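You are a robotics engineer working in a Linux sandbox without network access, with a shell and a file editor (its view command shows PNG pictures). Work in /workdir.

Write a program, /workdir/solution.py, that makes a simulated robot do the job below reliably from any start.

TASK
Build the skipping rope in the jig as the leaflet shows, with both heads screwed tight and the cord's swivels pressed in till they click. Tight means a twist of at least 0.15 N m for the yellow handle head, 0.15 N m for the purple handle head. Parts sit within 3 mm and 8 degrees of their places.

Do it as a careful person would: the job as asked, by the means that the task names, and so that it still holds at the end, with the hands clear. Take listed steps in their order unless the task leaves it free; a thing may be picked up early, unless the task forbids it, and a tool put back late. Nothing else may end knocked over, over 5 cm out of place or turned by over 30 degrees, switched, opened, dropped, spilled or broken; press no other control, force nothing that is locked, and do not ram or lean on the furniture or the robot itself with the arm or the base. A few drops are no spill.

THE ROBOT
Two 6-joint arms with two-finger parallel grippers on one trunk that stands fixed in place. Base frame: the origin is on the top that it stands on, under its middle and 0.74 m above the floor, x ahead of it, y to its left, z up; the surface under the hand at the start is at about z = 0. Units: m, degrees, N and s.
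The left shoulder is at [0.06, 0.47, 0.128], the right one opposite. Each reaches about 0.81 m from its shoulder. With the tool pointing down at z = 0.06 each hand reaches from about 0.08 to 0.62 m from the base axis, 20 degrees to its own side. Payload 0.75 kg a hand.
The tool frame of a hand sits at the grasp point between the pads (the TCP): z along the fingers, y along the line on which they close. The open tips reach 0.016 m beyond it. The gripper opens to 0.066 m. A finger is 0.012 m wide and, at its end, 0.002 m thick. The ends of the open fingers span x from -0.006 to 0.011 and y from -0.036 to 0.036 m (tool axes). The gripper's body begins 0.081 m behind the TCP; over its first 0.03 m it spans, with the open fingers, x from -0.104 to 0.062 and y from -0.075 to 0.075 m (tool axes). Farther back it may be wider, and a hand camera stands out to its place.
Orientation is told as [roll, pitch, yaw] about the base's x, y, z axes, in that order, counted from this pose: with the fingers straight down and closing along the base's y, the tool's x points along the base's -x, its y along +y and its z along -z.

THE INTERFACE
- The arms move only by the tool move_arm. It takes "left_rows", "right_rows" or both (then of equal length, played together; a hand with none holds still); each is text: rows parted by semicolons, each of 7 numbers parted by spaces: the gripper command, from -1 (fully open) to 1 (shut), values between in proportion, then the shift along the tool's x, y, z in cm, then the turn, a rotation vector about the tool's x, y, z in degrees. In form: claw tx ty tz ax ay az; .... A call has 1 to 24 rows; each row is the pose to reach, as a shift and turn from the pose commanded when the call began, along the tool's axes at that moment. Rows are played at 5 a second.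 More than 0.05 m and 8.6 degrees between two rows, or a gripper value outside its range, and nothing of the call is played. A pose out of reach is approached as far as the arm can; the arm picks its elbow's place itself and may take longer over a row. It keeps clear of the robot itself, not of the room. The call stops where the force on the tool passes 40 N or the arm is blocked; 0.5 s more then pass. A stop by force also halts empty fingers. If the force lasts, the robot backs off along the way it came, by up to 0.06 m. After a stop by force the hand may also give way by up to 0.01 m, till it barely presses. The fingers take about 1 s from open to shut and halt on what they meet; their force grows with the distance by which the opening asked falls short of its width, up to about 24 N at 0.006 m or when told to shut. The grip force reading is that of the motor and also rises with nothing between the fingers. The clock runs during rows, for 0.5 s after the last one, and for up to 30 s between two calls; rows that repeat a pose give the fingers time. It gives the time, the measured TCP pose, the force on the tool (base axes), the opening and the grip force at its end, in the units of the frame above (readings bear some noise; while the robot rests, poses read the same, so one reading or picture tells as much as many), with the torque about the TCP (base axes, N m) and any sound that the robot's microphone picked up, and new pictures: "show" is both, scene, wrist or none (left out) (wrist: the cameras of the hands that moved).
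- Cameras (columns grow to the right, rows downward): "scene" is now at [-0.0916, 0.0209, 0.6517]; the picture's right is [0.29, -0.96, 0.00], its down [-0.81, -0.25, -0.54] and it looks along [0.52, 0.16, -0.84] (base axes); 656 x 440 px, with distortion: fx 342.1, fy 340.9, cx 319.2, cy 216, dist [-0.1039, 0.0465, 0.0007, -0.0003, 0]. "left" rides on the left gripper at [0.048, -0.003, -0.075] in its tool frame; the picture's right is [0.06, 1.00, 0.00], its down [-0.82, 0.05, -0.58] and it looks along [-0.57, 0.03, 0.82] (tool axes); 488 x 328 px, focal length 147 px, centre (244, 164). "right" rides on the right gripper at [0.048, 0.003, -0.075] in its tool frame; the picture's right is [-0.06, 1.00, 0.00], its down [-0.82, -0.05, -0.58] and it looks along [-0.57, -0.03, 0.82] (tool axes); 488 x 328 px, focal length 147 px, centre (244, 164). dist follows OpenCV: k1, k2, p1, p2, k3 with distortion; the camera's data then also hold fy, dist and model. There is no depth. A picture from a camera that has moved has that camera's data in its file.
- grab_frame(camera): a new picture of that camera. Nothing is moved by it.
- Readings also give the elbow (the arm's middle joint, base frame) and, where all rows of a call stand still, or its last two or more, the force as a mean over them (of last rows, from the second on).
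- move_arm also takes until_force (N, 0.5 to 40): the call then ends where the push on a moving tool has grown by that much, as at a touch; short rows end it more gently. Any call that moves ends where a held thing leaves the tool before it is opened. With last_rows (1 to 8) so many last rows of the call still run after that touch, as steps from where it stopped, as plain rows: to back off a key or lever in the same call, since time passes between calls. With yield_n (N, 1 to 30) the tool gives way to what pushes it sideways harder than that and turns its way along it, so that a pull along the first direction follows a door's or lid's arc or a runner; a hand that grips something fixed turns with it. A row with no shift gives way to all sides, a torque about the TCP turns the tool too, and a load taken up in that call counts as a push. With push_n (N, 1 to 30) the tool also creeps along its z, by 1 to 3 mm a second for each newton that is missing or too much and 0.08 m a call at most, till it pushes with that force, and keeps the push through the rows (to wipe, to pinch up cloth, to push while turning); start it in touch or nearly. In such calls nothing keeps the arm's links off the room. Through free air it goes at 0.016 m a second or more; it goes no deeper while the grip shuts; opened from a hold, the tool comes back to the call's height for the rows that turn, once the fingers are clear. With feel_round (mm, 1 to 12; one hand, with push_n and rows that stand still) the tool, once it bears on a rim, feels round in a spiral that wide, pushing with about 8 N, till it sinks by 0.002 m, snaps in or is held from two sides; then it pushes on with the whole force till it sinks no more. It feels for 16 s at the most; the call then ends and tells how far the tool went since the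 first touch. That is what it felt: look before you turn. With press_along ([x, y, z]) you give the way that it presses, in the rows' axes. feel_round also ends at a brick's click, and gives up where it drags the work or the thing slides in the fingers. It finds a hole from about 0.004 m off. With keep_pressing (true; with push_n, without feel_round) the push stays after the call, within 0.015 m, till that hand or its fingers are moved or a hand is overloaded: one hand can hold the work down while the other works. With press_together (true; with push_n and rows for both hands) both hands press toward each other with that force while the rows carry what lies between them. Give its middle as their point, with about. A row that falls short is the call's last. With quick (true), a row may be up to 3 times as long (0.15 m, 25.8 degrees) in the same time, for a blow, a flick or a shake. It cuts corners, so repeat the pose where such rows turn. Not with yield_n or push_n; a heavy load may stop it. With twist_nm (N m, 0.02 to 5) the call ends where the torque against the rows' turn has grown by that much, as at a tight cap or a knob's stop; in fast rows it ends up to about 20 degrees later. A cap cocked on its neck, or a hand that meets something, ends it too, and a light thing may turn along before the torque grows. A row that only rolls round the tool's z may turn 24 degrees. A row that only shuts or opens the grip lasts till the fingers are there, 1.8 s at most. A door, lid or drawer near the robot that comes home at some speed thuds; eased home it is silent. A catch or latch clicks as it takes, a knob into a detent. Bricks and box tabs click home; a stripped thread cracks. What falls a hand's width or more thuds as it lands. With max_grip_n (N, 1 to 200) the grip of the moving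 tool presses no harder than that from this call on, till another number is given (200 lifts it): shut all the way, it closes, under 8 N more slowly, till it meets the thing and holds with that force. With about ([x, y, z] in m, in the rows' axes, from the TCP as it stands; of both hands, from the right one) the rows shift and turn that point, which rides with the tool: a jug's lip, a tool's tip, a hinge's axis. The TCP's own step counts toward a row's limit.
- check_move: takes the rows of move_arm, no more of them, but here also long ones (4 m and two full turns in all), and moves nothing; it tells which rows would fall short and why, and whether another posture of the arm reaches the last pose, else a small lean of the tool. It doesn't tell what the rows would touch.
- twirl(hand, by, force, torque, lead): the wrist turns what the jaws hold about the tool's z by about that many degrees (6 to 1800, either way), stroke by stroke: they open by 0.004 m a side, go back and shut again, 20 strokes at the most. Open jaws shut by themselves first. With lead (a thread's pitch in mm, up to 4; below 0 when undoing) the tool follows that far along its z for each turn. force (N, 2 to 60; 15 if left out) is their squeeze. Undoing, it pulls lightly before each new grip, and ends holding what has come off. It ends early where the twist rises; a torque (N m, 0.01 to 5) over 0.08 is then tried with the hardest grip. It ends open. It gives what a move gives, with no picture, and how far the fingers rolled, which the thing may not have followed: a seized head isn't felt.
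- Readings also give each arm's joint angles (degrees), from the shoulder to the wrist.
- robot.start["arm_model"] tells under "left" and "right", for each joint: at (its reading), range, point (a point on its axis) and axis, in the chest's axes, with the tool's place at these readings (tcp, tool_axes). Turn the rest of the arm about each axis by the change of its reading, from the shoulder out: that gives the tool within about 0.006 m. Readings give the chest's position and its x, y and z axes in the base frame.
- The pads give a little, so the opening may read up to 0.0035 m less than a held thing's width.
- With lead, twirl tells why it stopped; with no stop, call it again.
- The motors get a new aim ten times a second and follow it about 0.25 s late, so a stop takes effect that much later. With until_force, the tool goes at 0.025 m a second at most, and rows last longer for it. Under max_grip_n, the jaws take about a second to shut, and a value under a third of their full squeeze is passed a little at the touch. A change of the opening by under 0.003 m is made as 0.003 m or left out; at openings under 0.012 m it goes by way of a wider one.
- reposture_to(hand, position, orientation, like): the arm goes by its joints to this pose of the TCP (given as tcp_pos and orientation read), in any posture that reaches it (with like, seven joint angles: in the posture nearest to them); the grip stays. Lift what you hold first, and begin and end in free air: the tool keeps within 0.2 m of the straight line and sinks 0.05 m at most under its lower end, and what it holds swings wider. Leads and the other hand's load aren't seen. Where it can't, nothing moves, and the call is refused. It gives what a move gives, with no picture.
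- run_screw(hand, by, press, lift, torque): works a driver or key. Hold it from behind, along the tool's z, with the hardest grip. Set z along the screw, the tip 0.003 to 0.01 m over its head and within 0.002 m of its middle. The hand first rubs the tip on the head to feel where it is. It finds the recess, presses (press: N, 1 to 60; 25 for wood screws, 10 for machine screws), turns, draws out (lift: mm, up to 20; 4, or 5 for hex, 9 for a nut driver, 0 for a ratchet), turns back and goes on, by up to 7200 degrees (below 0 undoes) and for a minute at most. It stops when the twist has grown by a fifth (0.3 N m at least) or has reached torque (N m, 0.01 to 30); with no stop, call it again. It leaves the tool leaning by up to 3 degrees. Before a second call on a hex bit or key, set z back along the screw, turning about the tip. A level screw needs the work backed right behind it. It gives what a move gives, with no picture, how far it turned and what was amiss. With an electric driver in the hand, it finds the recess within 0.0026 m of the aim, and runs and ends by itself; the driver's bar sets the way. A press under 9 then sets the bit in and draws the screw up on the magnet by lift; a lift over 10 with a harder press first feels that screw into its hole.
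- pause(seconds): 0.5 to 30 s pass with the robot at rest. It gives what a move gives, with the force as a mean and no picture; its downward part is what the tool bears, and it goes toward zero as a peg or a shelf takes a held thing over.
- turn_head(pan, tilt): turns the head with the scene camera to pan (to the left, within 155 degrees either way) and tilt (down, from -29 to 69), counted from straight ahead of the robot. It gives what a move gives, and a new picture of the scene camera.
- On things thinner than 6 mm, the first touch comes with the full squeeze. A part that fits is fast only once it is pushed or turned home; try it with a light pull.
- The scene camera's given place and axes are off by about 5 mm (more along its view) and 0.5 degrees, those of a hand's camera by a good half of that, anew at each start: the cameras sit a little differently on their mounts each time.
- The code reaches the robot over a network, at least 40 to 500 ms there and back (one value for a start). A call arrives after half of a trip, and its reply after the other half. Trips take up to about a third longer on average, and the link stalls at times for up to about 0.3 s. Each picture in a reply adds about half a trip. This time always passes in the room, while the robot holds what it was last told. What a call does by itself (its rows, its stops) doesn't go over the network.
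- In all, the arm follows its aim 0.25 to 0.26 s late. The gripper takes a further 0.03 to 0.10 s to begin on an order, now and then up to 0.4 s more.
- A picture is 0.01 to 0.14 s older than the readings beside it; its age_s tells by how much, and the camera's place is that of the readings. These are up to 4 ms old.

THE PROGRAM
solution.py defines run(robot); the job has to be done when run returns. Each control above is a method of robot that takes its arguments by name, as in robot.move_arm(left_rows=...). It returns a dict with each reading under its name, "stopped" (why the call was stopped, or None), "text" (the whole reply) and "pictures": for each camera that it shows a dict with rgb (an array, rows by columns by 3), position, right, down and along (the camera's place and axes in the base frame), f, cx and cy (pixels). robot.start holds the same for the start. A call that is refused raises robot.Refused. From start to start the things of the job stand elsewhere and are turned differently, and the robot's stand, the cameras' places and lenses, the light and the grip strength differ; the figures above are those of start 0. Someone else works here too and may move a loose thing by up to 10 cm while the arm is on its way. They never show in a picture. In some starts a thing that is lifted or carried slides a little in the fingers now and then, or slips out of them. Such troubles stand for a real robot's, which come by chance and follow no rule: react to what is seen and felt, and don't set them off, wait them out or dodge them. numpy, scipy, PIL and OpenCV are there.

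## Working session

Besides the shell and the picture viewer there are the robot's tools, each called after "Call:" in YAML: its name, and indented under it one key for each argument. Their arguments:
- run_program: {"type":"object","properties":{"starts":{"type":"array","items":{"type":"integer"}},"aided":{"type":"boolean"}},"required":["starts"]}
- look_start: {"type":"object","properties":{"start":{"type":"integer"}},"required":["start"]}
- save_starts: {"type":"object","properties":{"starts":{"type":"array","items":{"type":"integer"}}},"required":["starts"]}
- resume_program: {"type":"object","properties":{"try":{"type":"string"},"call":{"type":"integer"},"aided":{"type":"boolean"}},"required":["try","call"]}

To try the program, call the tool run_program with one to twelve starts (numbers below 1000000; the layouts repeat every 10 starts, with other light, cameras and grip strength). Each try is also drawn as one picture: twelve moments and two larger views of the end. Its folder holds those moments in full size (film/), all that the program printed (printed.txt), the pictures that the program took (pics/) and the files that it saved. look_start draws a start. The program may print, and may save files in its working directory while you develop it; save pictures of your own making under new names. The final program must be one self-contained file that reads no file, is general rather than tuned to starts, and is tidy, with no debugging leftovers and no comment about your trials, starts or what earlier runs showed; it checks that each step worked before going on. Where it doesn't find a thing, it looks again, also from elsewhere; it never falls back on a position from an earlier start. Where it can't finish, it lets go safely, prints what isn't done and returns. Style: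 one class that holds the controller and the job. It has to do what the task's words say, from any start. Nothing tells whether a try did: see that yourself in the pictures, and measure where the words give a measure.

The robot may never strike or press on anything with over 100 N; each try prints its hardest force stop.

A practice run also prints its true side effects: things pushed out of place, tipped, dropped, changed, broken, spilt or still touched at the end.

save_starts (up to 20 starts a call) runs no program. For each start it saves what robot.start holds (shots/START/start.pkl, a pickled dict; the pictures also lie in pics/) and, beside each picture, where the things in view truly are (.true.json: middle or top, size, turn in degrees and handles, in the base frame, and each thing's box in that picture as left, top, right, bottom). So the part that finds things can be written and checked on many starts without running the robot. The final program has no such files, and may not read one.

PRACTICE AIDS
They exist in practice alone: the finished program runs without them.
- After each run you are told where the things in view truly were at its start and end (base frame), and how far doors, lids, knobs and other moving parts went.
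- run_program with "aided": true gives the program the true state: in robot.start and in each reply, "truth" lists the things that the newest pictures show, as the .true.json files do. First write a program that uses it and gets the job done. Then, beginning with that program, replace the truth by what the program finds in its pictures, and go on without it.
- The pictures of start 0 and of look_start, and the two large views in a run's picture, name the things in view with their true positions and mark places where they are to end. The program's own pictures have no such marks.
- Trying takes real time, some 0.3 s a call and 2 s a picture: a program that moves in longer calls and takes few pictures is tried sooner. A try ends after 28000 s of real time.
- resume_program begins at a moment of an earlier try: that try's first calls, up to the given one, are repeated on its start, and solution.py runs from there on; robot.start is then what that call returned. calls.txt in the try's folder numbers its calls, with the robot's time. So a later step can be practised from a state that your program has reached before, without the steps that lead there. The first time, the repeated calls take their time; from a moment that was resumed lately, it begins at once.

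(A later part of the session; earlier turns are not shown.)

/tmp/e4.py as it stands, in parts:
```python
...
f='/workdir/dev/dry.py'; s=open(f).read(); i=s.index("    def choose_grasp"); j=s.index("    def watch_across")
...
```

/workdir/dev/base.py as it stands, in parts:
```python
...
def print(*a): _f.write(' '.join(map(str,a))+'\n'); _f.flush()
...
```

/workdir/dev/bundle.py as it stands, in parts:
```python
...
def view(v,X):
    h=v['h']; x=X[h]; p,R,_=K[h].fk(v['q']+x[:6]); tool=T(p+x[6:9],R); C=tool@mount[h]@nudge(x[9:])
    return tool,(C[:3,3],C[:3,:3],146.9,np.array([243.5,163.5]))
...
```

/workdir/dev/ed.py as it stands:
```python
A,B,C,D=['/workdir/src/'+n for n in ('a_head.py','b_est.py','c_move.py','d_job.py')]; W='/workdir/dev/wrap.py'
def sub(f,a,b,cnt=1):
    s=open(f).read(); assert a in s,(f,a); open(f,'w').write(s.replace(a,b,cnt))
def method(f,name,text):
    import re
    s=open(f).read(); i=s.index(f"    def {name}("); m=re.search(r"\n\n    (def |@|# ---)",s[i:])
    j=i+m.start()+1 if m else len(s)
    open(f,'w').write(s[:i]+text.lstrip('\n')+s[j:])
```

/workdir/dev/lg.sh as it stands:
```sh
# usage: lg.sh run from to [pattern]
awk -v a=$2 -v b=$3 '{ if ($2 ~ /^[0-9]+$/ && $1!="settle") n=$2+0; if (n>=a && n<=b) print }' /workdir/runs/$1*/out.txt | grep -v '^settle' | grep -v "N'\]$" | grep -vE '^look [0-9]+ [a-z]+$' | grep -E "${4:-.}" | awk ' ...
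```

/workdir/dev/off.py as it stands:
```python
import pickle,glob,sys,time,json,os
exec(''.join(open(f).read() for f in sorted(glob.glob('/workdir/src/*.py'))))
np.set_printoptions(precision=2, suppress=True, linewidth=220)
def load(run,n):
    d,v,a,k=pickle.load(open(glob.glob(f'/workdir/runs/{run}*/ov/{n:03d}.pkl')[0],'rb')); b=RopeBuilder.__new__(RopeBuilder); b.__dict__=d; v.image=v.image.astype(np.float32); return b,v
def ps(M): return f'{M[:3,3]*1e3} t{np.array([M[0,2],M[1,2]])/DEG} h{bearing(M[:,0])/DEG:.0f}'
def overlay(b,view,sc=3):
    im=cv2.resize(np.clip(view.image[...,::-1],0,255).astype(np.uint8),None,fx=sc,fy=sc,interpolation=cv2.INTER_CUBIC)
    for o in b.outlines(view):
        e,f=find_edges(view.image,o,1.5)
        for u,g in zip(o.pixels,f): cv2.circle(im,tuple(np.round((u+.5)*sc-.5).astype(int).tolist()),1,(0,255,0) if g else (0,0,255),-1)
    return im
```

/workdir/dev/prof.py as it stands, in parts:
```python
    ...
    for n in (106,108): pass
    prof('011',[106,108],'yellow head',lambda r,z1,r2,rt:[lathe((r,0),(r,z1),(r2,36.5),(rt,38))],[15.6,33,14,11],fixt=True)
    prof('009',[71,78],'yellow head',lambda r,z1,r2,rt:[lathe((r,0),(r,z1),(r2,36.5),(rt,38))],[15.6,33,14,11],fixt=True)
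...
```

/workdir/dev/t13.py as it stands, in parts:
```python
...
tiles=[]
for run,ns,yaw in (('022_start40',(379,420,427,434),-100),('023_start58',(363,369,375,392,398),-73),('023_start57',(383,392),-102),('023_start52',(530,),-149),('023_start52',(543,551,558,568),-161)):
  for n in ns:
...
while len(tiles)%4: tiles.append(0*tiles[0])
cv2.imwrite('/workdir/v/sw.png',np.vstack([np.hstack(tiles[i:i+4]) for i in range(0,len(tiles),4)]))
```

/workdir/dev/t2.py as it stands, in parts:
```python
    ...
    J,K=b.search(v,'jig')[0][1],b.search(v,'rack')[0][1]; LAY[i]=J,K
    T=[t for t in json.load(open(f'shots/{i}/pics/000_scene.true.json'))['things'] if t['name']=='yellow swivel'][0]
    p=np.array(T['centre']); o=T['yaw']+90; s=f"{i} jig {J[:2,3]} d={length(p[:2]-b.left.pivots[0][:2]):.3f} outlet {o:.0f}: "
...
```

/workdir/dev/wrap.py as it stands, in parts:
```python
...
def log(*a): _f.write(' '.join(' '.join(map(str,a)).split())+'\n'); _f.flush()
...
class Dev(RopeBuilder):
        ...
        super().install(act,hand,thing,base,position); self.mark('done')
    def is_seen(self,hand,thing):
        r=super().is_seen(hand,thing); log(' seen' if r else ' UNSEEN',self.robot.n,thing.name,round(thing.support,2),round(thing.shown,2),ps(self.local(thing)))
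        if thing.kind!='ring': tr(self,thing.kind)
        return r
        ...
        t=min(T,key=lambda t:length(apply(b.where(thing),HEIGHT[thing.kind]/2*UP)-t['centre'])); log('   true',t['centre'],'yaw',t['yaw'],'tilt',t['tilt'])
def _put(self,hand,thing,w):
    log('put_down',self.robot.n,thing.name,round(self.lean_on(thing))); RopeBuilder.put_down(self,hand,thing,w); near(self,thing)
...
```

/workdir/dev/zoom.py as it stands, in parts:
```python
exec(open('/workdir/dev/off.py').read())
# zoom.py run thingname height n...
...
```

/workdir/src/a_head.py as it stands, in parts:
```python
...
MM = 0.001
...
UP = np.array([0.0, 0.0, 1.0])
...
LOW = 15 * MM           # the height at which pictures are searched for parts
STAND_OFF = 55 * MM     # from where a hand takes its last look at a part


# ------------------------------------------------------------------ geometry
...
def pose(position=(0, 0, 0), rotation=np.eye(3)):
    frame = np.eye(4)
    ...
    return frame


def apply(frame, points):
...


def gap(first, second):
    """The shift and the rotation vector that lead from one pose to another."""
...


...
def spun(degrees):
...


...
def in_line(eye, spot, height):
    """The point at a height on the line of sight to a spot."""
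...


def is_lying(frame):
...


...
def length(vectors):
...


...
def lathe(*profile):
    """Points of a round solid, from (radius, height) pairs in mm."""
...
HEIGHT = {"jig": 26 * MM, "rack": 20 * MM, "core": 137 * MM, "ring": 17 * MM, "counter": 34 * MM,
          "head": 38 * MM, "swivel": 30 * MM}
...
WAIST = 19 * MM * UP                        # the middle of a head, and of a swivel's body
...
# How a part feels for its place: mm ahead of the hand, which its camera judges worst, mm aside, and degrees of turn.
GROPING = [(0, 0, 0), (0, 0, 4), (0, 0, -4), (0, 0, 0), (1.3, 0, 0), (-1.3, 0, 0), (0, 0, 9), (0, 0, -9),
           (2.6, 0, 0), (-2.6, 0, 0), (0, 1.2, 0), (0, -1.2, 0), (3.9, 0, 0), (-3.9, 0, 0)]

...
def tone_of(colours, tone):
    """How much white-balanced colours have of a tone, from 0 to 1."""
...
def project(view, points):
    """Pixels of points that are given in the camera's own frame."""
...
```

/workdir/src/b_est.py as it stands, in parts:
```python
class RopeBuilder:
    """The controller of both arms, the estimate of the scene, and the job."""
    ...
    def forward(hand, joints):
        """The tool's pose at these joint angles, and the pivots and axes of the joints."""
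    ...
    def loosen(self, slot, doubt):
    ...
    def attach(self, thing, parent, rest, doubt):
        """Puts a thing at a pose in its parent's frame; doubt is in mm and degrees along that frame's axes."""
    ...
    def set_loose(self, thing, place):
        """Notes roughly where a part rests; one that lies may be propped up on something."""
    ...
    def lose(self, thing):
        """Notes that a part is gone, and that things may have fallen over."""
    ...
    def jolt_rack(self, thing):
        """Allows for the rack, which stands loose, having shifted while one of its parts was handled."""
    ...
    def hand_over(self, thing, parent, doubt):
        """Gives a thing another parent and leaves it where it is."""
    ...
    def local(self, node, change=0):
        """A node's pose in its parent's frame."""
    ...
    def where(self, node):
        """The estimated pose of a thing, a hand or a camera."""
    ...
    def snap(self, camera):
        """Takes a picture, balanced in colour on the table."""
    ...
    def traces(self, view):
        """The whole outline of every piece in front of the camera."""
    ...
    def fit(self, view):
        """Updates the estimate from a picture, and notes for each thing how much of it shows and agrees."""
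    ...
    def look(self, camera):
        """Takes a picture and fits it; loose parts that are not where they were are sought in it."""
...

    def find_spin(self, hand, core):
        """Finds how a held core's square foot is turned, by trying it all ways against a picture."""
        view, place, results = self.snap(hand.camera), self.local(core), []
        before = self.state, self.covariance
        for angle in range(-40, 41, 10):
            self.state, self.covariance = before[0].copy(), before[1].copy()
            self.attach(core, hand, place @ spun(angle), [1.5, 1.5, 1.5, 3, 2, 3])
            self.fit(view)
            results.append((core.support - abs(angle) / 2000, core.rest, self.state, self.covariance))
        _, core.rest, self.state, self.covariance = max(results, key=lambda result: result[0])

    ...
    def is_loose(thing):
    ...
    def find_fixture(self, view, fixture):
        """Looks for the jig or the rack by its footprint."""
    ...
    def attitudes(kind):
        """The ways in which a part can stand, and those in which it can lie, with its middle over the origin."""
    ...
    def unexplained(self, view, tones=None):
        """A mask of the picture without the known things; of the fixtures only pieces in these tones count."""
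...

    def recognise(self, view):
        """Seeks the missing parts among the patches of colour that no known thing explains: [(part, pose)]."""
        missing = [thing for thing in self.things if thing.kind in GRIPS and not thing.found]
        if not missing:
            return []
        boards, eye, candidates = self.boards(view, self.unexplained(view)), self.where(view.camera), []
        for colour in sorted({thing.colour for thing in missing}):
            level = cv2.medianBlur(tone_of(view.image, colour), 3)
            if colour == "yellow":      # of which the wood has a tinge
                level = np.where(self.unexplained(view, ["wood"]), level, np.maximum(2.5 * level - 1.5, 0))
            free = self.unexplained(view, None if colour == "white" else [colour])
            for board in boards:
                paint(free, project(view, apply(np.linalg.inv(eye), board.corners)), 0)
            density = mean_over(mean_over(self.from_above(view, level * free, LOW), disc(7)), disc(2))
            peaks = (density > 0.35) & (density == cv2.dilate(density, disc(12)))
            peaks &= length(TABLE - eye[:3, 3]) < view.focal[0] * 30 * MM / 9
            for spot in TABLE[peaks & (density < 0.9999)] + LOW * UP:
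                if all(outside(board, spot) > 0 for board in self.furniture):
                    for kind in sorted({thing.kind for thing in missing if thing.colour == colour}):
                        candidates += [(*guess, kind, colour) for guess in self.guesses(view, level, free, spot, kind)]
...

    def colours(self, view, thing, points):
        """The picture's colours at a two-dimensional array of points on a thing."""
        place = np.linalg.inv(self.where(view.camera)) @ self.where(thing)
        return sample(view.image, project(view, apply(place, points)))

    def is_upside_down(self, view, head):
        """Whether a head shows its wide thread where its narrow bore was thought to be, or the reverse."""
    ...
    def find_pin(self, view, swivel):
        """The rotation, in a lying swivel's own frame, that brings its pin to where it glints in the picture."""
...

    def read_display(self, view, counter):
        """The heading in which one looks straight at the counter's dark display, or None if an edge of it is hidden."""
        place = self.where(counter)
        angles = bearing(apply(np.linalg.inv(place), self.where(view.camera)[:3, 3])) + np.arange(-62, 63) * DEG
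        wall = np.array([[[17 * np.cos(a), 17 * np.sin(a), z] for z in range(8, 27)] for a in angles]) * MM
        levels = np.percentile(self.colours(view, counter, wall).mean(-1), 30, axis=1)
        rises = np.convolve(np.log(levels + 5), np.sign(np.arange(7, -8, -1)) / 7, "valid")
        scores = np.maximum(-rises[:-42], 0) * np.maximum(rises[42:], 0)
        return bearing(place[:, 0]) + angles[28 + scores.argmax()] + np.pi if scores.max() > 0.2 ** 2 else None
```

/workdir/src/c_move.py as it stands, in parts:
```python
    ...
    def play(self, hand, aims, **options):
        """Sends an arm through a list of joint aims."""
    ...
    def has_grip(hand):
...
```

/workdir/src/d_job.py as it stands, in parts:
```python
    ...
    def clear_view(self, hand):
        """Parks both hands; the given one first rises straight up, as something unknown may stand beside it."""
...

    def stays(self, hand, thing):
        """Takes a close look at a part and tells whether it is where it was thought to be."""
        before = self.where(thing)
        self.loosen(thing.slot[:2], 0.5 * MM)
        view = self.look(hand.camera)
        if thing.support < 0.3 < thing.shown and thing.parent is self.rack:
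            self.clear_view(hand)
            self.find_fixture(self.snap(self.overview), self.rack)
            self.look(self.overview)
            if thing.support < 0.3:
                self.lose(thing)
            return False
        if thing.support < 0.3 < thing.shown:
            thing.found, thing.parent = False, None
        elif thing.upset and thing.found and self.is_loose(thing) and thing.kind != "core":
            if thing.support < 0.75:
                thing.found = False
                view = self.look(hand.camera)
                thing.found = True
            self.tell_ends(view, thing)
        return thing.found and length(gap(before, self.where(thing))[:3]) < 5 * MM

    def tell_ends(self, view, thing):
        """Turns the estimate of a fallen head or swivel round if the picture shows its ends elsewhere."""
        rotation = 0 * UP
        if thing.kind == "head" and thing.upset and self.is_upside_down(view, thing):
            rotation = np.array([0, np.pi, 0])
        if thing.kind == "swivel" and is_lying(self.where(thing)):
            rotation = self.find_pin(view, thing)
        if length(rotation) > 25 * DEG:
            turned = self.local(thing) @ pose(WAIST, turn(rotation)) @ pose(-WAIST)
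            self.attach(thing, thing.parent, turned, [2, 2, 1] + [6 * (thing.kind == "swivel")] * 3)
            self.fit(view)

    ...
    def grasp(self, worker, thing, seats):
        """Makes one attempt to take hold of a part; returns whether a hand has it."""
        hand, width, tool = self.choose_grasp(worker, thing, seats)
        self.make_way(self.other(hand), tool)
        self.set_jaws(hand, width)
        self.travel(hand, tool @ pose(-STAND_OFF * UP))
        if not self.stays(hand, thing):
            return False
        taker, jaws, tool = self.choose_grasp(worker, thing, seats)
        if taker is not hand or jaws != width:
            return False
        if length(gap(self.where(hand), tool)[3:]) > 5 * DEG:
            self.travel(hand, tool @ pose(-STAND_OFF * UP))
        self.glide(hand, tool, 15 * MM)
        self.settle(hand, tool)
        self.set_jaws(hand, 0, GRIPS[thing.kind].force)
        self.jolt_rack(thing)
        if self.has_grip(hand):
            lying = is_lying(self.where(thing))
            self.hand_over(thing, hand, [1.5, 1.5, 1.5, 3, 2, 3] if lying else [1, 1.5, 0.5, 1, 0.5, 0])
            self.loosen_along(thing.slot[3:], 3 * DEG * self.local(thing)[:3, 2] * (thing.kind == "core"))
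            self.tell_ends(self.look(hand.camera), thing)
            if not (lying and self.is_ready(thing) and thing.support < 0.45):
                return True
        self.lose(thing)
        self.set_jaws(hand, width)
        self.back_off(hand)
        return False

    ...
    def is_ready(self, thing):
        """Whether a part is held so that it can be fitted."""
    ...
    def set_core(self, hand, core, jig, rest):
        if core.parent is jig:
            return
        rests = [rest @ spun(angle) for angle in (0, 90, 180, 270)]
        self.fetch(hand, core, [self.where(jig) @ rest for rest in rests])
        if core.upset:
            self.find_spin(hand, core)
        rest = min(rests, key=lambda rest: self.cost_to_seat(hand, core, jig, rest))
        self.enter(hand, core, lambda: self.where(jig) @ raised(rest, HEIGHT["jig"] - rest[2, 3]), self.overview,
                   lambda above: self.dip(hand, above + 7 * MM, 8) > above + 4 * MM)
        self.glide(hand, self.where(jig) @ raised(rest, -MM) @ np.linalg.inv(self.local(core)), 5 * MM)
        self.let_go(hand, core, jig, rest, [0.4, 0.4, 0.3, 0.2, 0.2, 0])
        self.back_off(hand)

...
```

View /workdir/v/z2.png

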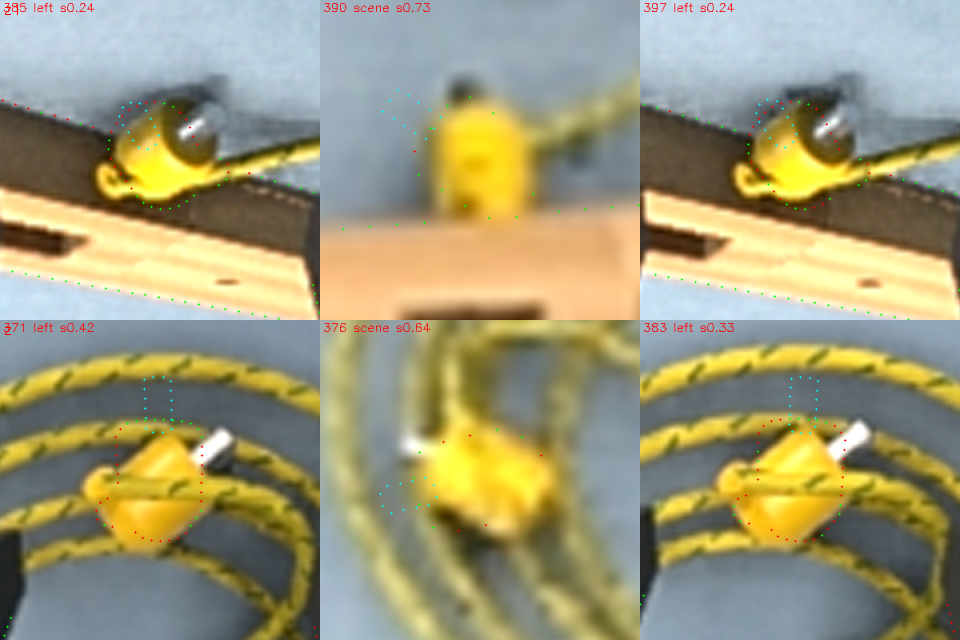

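```bash
cd /workdir && cat > /tmp/e10.py <<'E'
exec(open('/workdir/dev/ed.py').read())
method(B,'find_spin','''
    def try_poses(self, view, thing, places):
        """Fits a picture with a loose or held part at each of some poses, and keeps the first that agrees best."""
        before, results = (self.state, self.covariance), []
        for place in places:
            self.state, self.covariance = before[0].copy(), before[1].copy()
            if thing.parent:
                self.attach(thing, thing.parent, place, ROUGHLY_HELD)
            else:
                self.set_loose(thing, place)
            self.tell_ends(self.fit(view), thing)
            results.append((thing.support, thing.shown, thing.rest, self.state, self.covariance))
        thing.support, thing.shown, thing.rest, self.state, self.covariance = max(results, key=lambda result: result[0])
''')
sub(D,'''            self.find_spin(hand, core)
''','''            spins = sorted(range(-42, 43, 7), key=abs)      # its square foot may be turned any way
            self.try_poses(self.snap(hand.camera), core, [self.local(core) @ spun(angle) for angle in spins])
''')
sub(A,'''STAND_OFF = 55 * MM     # from where a hand takes its last look at a part
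''','''STAND_OFF = 55 * MM     # from where a hand takes its last look at a part
NEATLY_HELD, ROUGHLY_HELD = [1, 1.5, 0.5, 1, 0.5, 0], [1.5, 1.5, 1.5, 3, 3, 3]      # doubts, in mm and degrees
''')
sub(D,'''            lying = is_lying(self.where(thing))
            self.hand_over(thing, hand, [1.5, 1.5, 1.5, 3, 2, 3] if lying else [1, 1.5, 0.5, 1, 0.5, 0])
''','''            self.hand_over(thing, hand, ROUGHLY_HELD if is_lying(self.where(thing)) else NEATLY_HELD)
''')
sub(D,'if not (lying and self.is_ready(thing) and thing.support < 0.45):','if not (doubtful and self.is_ready(thing) and thing.support < 0.35):')
sub(D,'''        self.jolt_rack(thing)
        if self.has_grip(hand):
''','''        self.jolt_rack(thing)
        if self.has_grip(hand):
            doubtful = self.fallen and self.is_loose(thing)
''')
sub(B,'''    def recognise(self, view):''','''    def patches(self, view, colour):
        """How much each pixel has of a part's colour, and a mask of those that no known thing explains."""
        level = cv2.medianBlur(tone_of(view.image, colour), 3)
        if colour == "yellow":      # of which the wood has a tinge
            level = np.where(self.unexplained(view, ["wood"]), level, np.maximum(2.5 * level - 1.5, 0))
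        return level, self.unexplained(view, None if colour == "white" else [colour])

    def recognise(self, view):''')
sub(B,'''            level = cv2.medianBlur(tone_of(view.image, colour), 3)
            if colour == "yellow":      # of which the wood has a tinge
                level = np.where(self.unexplained(view, ["wood"]), level, np.maximum(2.5 * level - 1.5, 0))
            free = self.unexplained(view, None if colour == "white" else [colour])
''','''            level, free = self.patches(view, colour)
''')
sub(B,'''    def colours(self, view''','''    def reconsider(self, view, thing):
        """Settles from a close picture how a part that may have fallen rests."""
        places, thing.found = [self.where(thing)], False
        spot = in_line(self.where(view.camera)[:3, 3], apply(places[0], HEIGHT[thing.kind] / 2 * UP), LOW)
        guesses = self.guesses(view, *self.patches(view, thing.colour), spot, thing.kind)
        places += [place for score, place in guesses if score > 0.8]
        rolls = (0, 90, 180, 270) if thing.kind == "swivel" else (0,)
        self.try_poses(view, thing, [place @ spun(roll) for place in places for roll in rolls])

    def colours(self, view''')
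method(D,'stays','''
    def stays(self, hand, thing):
        """Takes a close look at a part and tells whether it is where it was thought to be."""
        before = self.where(thing)
        if thing.upset and self.is_loose(thing) and thing.kind != "core":
            self.reconsider(self.snap(hand.camera), thing)
        else:
            self.loosen(thing.slot[:2], 0.5 * MM)
            self.look(hand.camera)
        if thing.support < 0.3 < thing.shown and thing.parent is self.rack:
            self.clear_view(hand)
            self.find_fixture(self.snap(self.overview), self.rack)
            self.look(self.overview)
            if thing.support < 0.3:
                self.lose(thing)
            return False
        if thing.support < 0.3 < thing.shown:
            thing.found, thing.parent = False, None
        return thing.found and length(gap(before, self.where(thing))[:3]) < 5 * MM
''')
# move tell_ends next to the tests that it uses
s=open(D).read(); i=s.index('    def tell_ends('); j=s.index('    def is_seen('); t=s[i:j]; open(D,'w').write(s[:i]+s[j:])
sub(B,'    def read_display(',t+'    def read_display(')
sub(A,'''GROPING = [(0, 0, 0), (0, 0, 4), (0, 0, -4), (0, 0, 0), (1.3, 0, 0), (-1.3, 0, 0), (0, 0, 9), (0, 0, -9),
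           (2.6, 0, 0), (-2.6, 0, 0), (0, 1.2, 0), (0, -1.2, 0), (3.9, 0, 0), (-3.9, 0, 0)]''','''GROPING = [(0, 0, 0), (0, 0, 4), (0, 0, -4), (1.2, 0, 0), (0, 0, 0), (-1.2, 0, 0), (0, 0, 9), (0, 0, -9), (2.4, 0, 0),
           (3.6, 0, 0), (0, 1.2, 0), (0, -1.2, 0), (-2.4, 0, 0), (4.8, 0, 0), (-3.6, 0, 0)]''')
sub(W,'def _put(','''def _tp(self,view,thing,places):
    self.fit=lambda v:RopeBuilder.fit(self,v); self.find_pin=lambda *a:RopeBuilder.find_pin(self,*a); self.is_upside_down=lambda *a:RopeBuilder.is_upside_down(self,*a)
    try: RopeBuilder.try_poses(self,view,thing,places)
    finally: del self.fit,self.find_pin,self.is_upside_down
    st=self.state.copy(),self.covariance.copy(),thing.support,thing.shown; self.fit(view); self.state,self.covariance,thing.support,thing.shown=st
    log('poses',self.robot.n,thing.name,len(places),round(thing.support,2))
Dev.try_poses=_tp
def _put(''')
E
python3 /tmp/e10.py; cat > dev/t14.py <<'E'
exec(open('/workdir/dev/off.py').read())
tiles=[]
for run,ns,name in (('026_start75',(373,385,397),'yellow swivel'),('026_start77',(349,359,371,383,458),'yellow swivel'),('026_start74',(577,611,618,623),'purple swivel'),('023_start58',(369,392),'yellow swivel'),('026_start78',(216,),'yellow head')):
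  for n in ns:
    try: b,v=load(run,n)
    except IndexError: print('no',n); continue
    s=[t for t in b.things if t.name==name][0]; t0=time.time()
    if not is_lying(b.where(s)) and s.kind=='swivel': b.set_loose(s,pose(b.where(s)[:3,3]*[1,1,0])@b.attitudes('swivel')[1][0])
    b.reconsider(v,s); p=b.where(s); b.reconsider(v,s)
    P=np.linalg.inv(b.where(v.camera))@b.where(s)
    c=project(v,apply(P,18*MM*UP)); sc=3.5; R=32
    M=np.float32([[sc,0,(R-c[0])*sc],[0,sc,(R-c[1])*sc]])
    im=cv2.warpAffine(np.clip(v.image[...,::-1],0,255).astype(np.uint8),M,(224,224),flags=cv2.INTER_CUBIC)
    for o in b.traces(v):
        if o.owner is s:
            for u in o.pixels: cv2.circle(im,tuple(np.int32((u-c+R)*sc).tolist()),1,(0,255,0),-1)
    cv2.putText(im,f'{run[-2:]} {n} s{s.support:.2f} z{apply(b.where(s),WAIST)[2]*1e3:.0f} d{length(gap(p,b.where(s))[:3])*1e3:.0f} {(time.time()-t0)/2:.0f}s',(3,14),0,.45,(0,0,255)); tiles.append(im)
while len(tiles)%5: tiles.append(0*tiles[0])
cv2.imwrite('/workdir/v/sw.png',np.vstack([np.hstack(tiles[i:i+5]) for i in range(0,len(tiles),5)]))
E
OMP_NUM_THREADS=1 python3 dev/t14.py; grep -E '^781 ' runs/026_start75/rc.txt | cut -c1-330;  W=125 sh dev/lg.sh 026_start75 740 790 'grasp|put_down|SETBACK'; W=125 sh dev/lg.sh 026_start77 770 1213 'DROP|SETBACK|put_down|hovering|^dip|UNSEEN|snap' | head -n 16
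```

```text
no 349
781 1644.3 move_arm left {} [0.336, -0.1066, 0.0417] F[0.0, 1.5, 1.1] M[-0.04, -0.03, 0.05] w0.0437 g0.0 ['the left forearm leant on something, up to 45 N', 'hardest press of base, trunk or arm so far: 45 N', 'stops so far: 1', 'stopped in row 3 (left hand): the arm was blocked (forearm on something outside); the commanded pose 
grasp 747 yellow swivel mid [ 326.4 -107.8 8.2] axis [-2.9 -9.6 -0.4] left w44 lean45 head-130 4s
grasp 759 yellow swivel mid [ 319.4 -115.4 8.8] axis [-9.1 -4.1 0.2] right w44 lean-0 head-160 6s
grasp 768 yellow swivel mid [ 323.6 -111.4 9.9] axis [-9.1 -4. 1.3] left w44 lean45 head-130 4s
grasp 778 yellow swivel mid [ 323.5 -111.3 9.3] axis [-9.1 -3.9 1.2] left w44 lean45 head-130 4s
SETBACK 781 the left hand stopped: stopped in row 3 (left hand): the arm was blocked (forearm on something outside); the comm
DROP 779 purple swivel [243.8 -76. 133.8] t[34.7 12.2] h-157
SETBACK 780 the purple swivel has slipped out of the fingers ['press_swivel', 'travel', 'route', 'follow', 'play', 'set_jaws'
put_down 815 purple swivel -48
SETBACK 935 the right hand cannot reach [0.3 0.1 0.2] ['press_swivel', 'enter', 'hover', 'hover', 'glide', 'route']
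hovering purple swivel [-0.6 -0.5 7.9] at [342.3 90. 181. ]
dip 12.9 sunk 8.4 in 22 [0.3 2.9 9.1]
hovering purple swivel [-0.6 -0.3 3.9] at [342.3 90.2 177. ]
dip 8.9 sunk 4.6 in 11 [-0.4 0.8 4.5]
hovering purple swivel [-0.3 -0.2 7.1] at [343.8 90.6 180.2]
dip 12.1 sunk 12.1 in 21 [-1.8 -3.3 0.1]
dip 12.0 sunk 0.6 in 41 [-0.4 -0.5 32. ]
> 1127 2111.4 move_arm right {} [0.3314, 0.096, 0.1966] F[-0.3, -3.0, 12.6] M[-0.03, -0.04, 0.06] w0.0153 g31.8 ['heard: snap
dip 12.0 sunk 2.1 in 19 [-0.3 -3. 12.6]
UNSEEN 1135 purple swivel 0.0 0.0 [ 0. 0. 29.] t[0. 0.] h105
UNSEEN 1150 purple swivel 0.0 0.0 [ 0. 0. 29.] t[0. 0.] h105
UNSEEN 1156 purple swivel 0.0 0.0 [ 0. 0. 29.] t[0. 0.] h105Traceback (most recent call last):
  File "/workdir/dev/t14.py", line 8, in <module>
    if not is_lying(b.where(s)) and s.kind=='swivel': b.set_loose(s,pose(b.where(s)[:3,3]*[1,1,0])@b.attitudes('swivel')[1][0])
                                                      ~~~~~~~~~~~^^^^^^^^^^^^^^^^^^^^^^^^^^^^^^^^^^^^^^^^^^^^^^^^^^^^^^^^^^^^^^
  File "<string>", line 438, in set_loose
AttributeError: 'types.SimpleNamespace' object has no attribute 'upset'
```

View /workdir/v/sw.png

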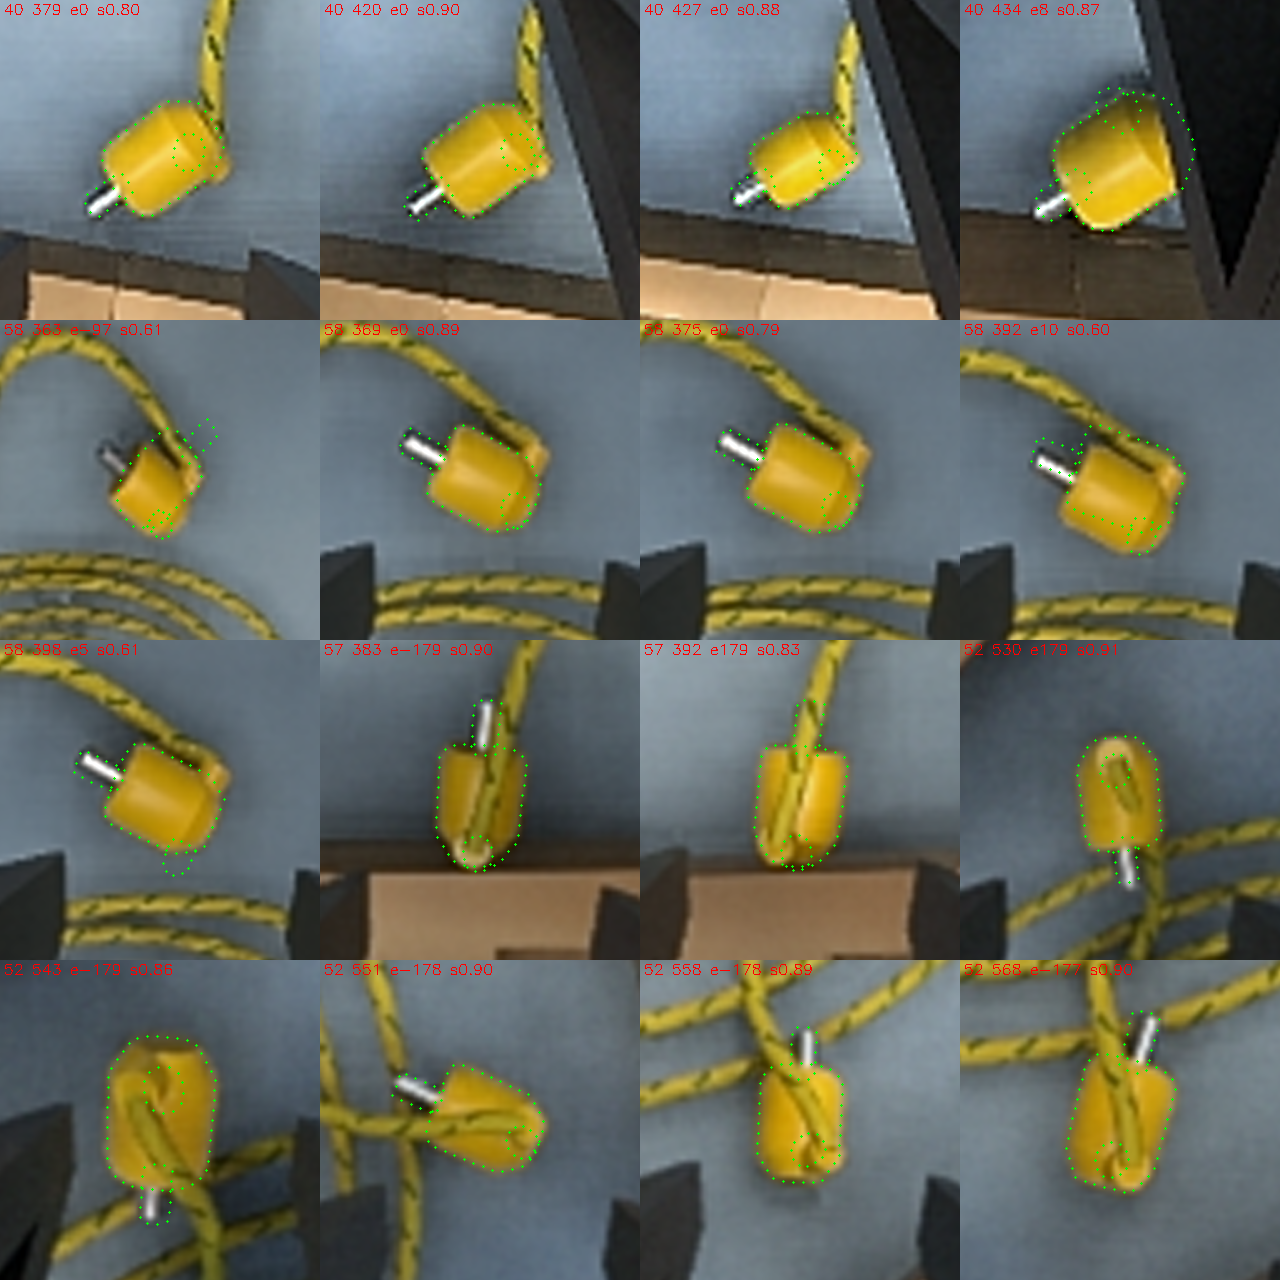

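```bash
cd /workdir && export OMP_NUM_THREADS=1; sed -i 's/t0=time.time()$/t0=time.time(); s.upset=True/' dev/t14.py; rm v/sw.png; python3 dev/t14.py; cat > /tmp/q4.py <<'E'
exec(open('/workdir/dev/off.py').read())
def arm(b,h,q):
    _,p,_=b.forward(h,q+b.state[h.slot][:6]); return np.linspace(p[2],p[4],30)+b.state[h.slot][6:]
for d in sorted(glob.glob('/workdir/runs/024*'))+['/workdir/runs/026_start75']:
    ck=sorted(glob.glob(d+'/ck_*'),key=lambda f:int(f.split('_')[-1][:-4])); ck=ck[-3] if '024' in d else d+'/ck_330.pkl'; n0=int(ck.split('_')[-1][:-4])
    b=RopeBuilder.__new__(RopeBuilder); b.__dict__=pickle.load(open(ck,'rb')); f=open(d+'/play.pkl','rb'); best=(9,)
    tops=[apply(b.where(h),lathe((14,37))) for h in b.heads.values()]; T=KDTree(np.vstack(tops))
    while True:
        try: r=pickle.load(f)
        except EOFError: break
        if r[0]>n0 and r[1]=='left':
            for q in list(r[5])+[r[4]]:
                a=arm(b,b.left,q); dd,ii=T.query(a); k=dd.argmin()
                if dd[k]<best[0]: best=(dd[k],r[0],k,(a[k]-T.data[ii[k]])*1e3)
    print(d[-2:],round(best[0]*1e3),best[1:])
print(b.left.pivots*1e3,b.left.axes,b.left.rest[:3,3],np.degrees(b.left.rest_joints))
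E
python3 /tmp/q4.py
```

```text
no 349
60 192 (826, np.int64(29), array([-70.99, -35.62, 174.64]))
61 201 (845, np.int64(28), array([-99.07, -57.87, 165.58]))
62 205 (838, np.int64(26), array([-81.91, -40.94, 182.87]))
63 166 (868, np.int64(27), array([-68.94, -52.39, 141.91]))
64 158 (886, np.int64(27), array([-69.08, -52.45, 132.54]))
65 162 (824, np.int64(13), array([-107.13,    0.26,  121.07]))
66 162 (888, np.int64(27), array([-91.83, -64.76, 117.15]))
67 199 (841, np.int64(29), array([-83.51, -43.47, 175.29]))
68 119 (1004, np.int64(14), array([-103.77,  -31.09,   49.04]))
69 204 (853, np.int64(24), array([-106.32,  -43.07,  168.56]))
75 5 (780, np.int64(18), array([-4.3 ,  0.65,  2.22]))
[[ 60.  470.1  79.9]
 [ 60.  470.1 127.9]
 [ 27.3 482.6 431.8]
 [212.4 412.  459.6]
 [304.9 376.8 473.5]
 [303.6 377.4 368.8]] [[ 0.    0.   -1.  ]
 [ 0.36  0.93  0.  ]
 [ 0.36  0.93  0.  ]
 [-0.93  0.35 -0.14]
 [ 0.36  0.93  0.  ]
 [ 0.01 -0.01  1.  ]] [0.3  0.38 0.27] [ 20.86 -17.8   99.8   -0.09  98.79  20.75]
```

View /workdir/v/sw.png

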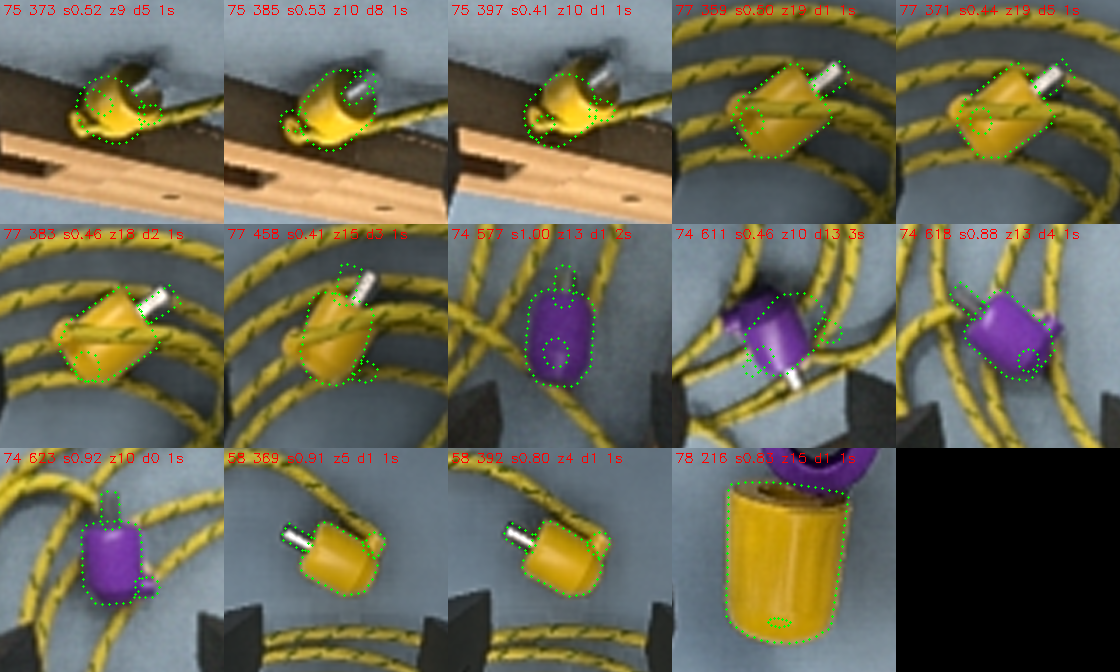

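```bash
cd /workdir && ls && wc -l src/* dev/*.py && cat dev/mk.sh && cat dev/ed.py
```

```text
__pycache__
dev
pics
runs
shots
solution.py
src
src_021
src_022
src_024
start0
v
   307 src/a_head.py
   585 src/b_est.py
   243 src/c_move.py
   578 src/d_job.py
    18 dev/a1.py
    54 dev/a2.py
    32 dev/a3.py
    47 dev/a4.py
    40 dev/base.py
    19 dev/base2.py
   147 dev/bundle.py
    55 dev/dry.py
    17 dev/e1.py
    16 dev/e2.py
    16 dev/e3.py
    23 dev/e4.py
     8 dev/ed.py
    37 dev/fit.py
    57 dev/geo.py
     9 dev/hv.py
    18 dev/mont.py
    12 dev/off.py
     7 dev/pl.py
    28 dev/prof.py
    48 dev/prof2.py
     9 dev/raw.py
     8 dev/sm.py
    24 dev/t1.py
    10 dev/t10.py
    16 dev/t11.py
    20 dev/t12.py
    20 dev/t13.py
    19 dev/t14.py
    22 dev/t2.py
    17 dev/t3.py
    17 dev/t4.py
    15 dev/t5.py
    13 dev/t6.py
     7 dev/t7.py
     6 dev/t8.py
     9 dev/t9.py
   141 dev/wrap.py
    18 dev/x1.py
    10 dev/x10.py
    40 dev/x2.py
    31 dev/x3.py
    21 dev/x4.py
     8 dev/x5.py
     8 dev/x6.py
     5 dev/x7.py
     2 dev/x8.py
    15 dev/x9.py
    19 dev/zoom.py
  2971 total
cd /workdir; cat src/a_head.py src/b_est.py src/c_move.py src/d_job.py dev/wrap.py dev/$1.py > solution.py; python3 -m py_compile solution.py
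A,B,C,D=['/workdir/src/'+n for n in ('a_head.py','b_est.py','c_move.py','d_job.py')]; W='/workdir/dev/wrap.py'
def sub(f,a,b,cnt=1):
    s=open(f).read(); assert a in s,(f,a); open(f,'w').write(s.replace(a,b,cnt))
def method(f,name,text):
    import re
    s=open(f).read(); i=s.index(f"    def {name}("); m=re.search(r"\n\n    (def |@|# ---)",s[i:])
    j=i+m.start()+1 if m else len(s)
    open(f,'w').write(s[:i]+text.lstrip('\n')+s[j:])
```

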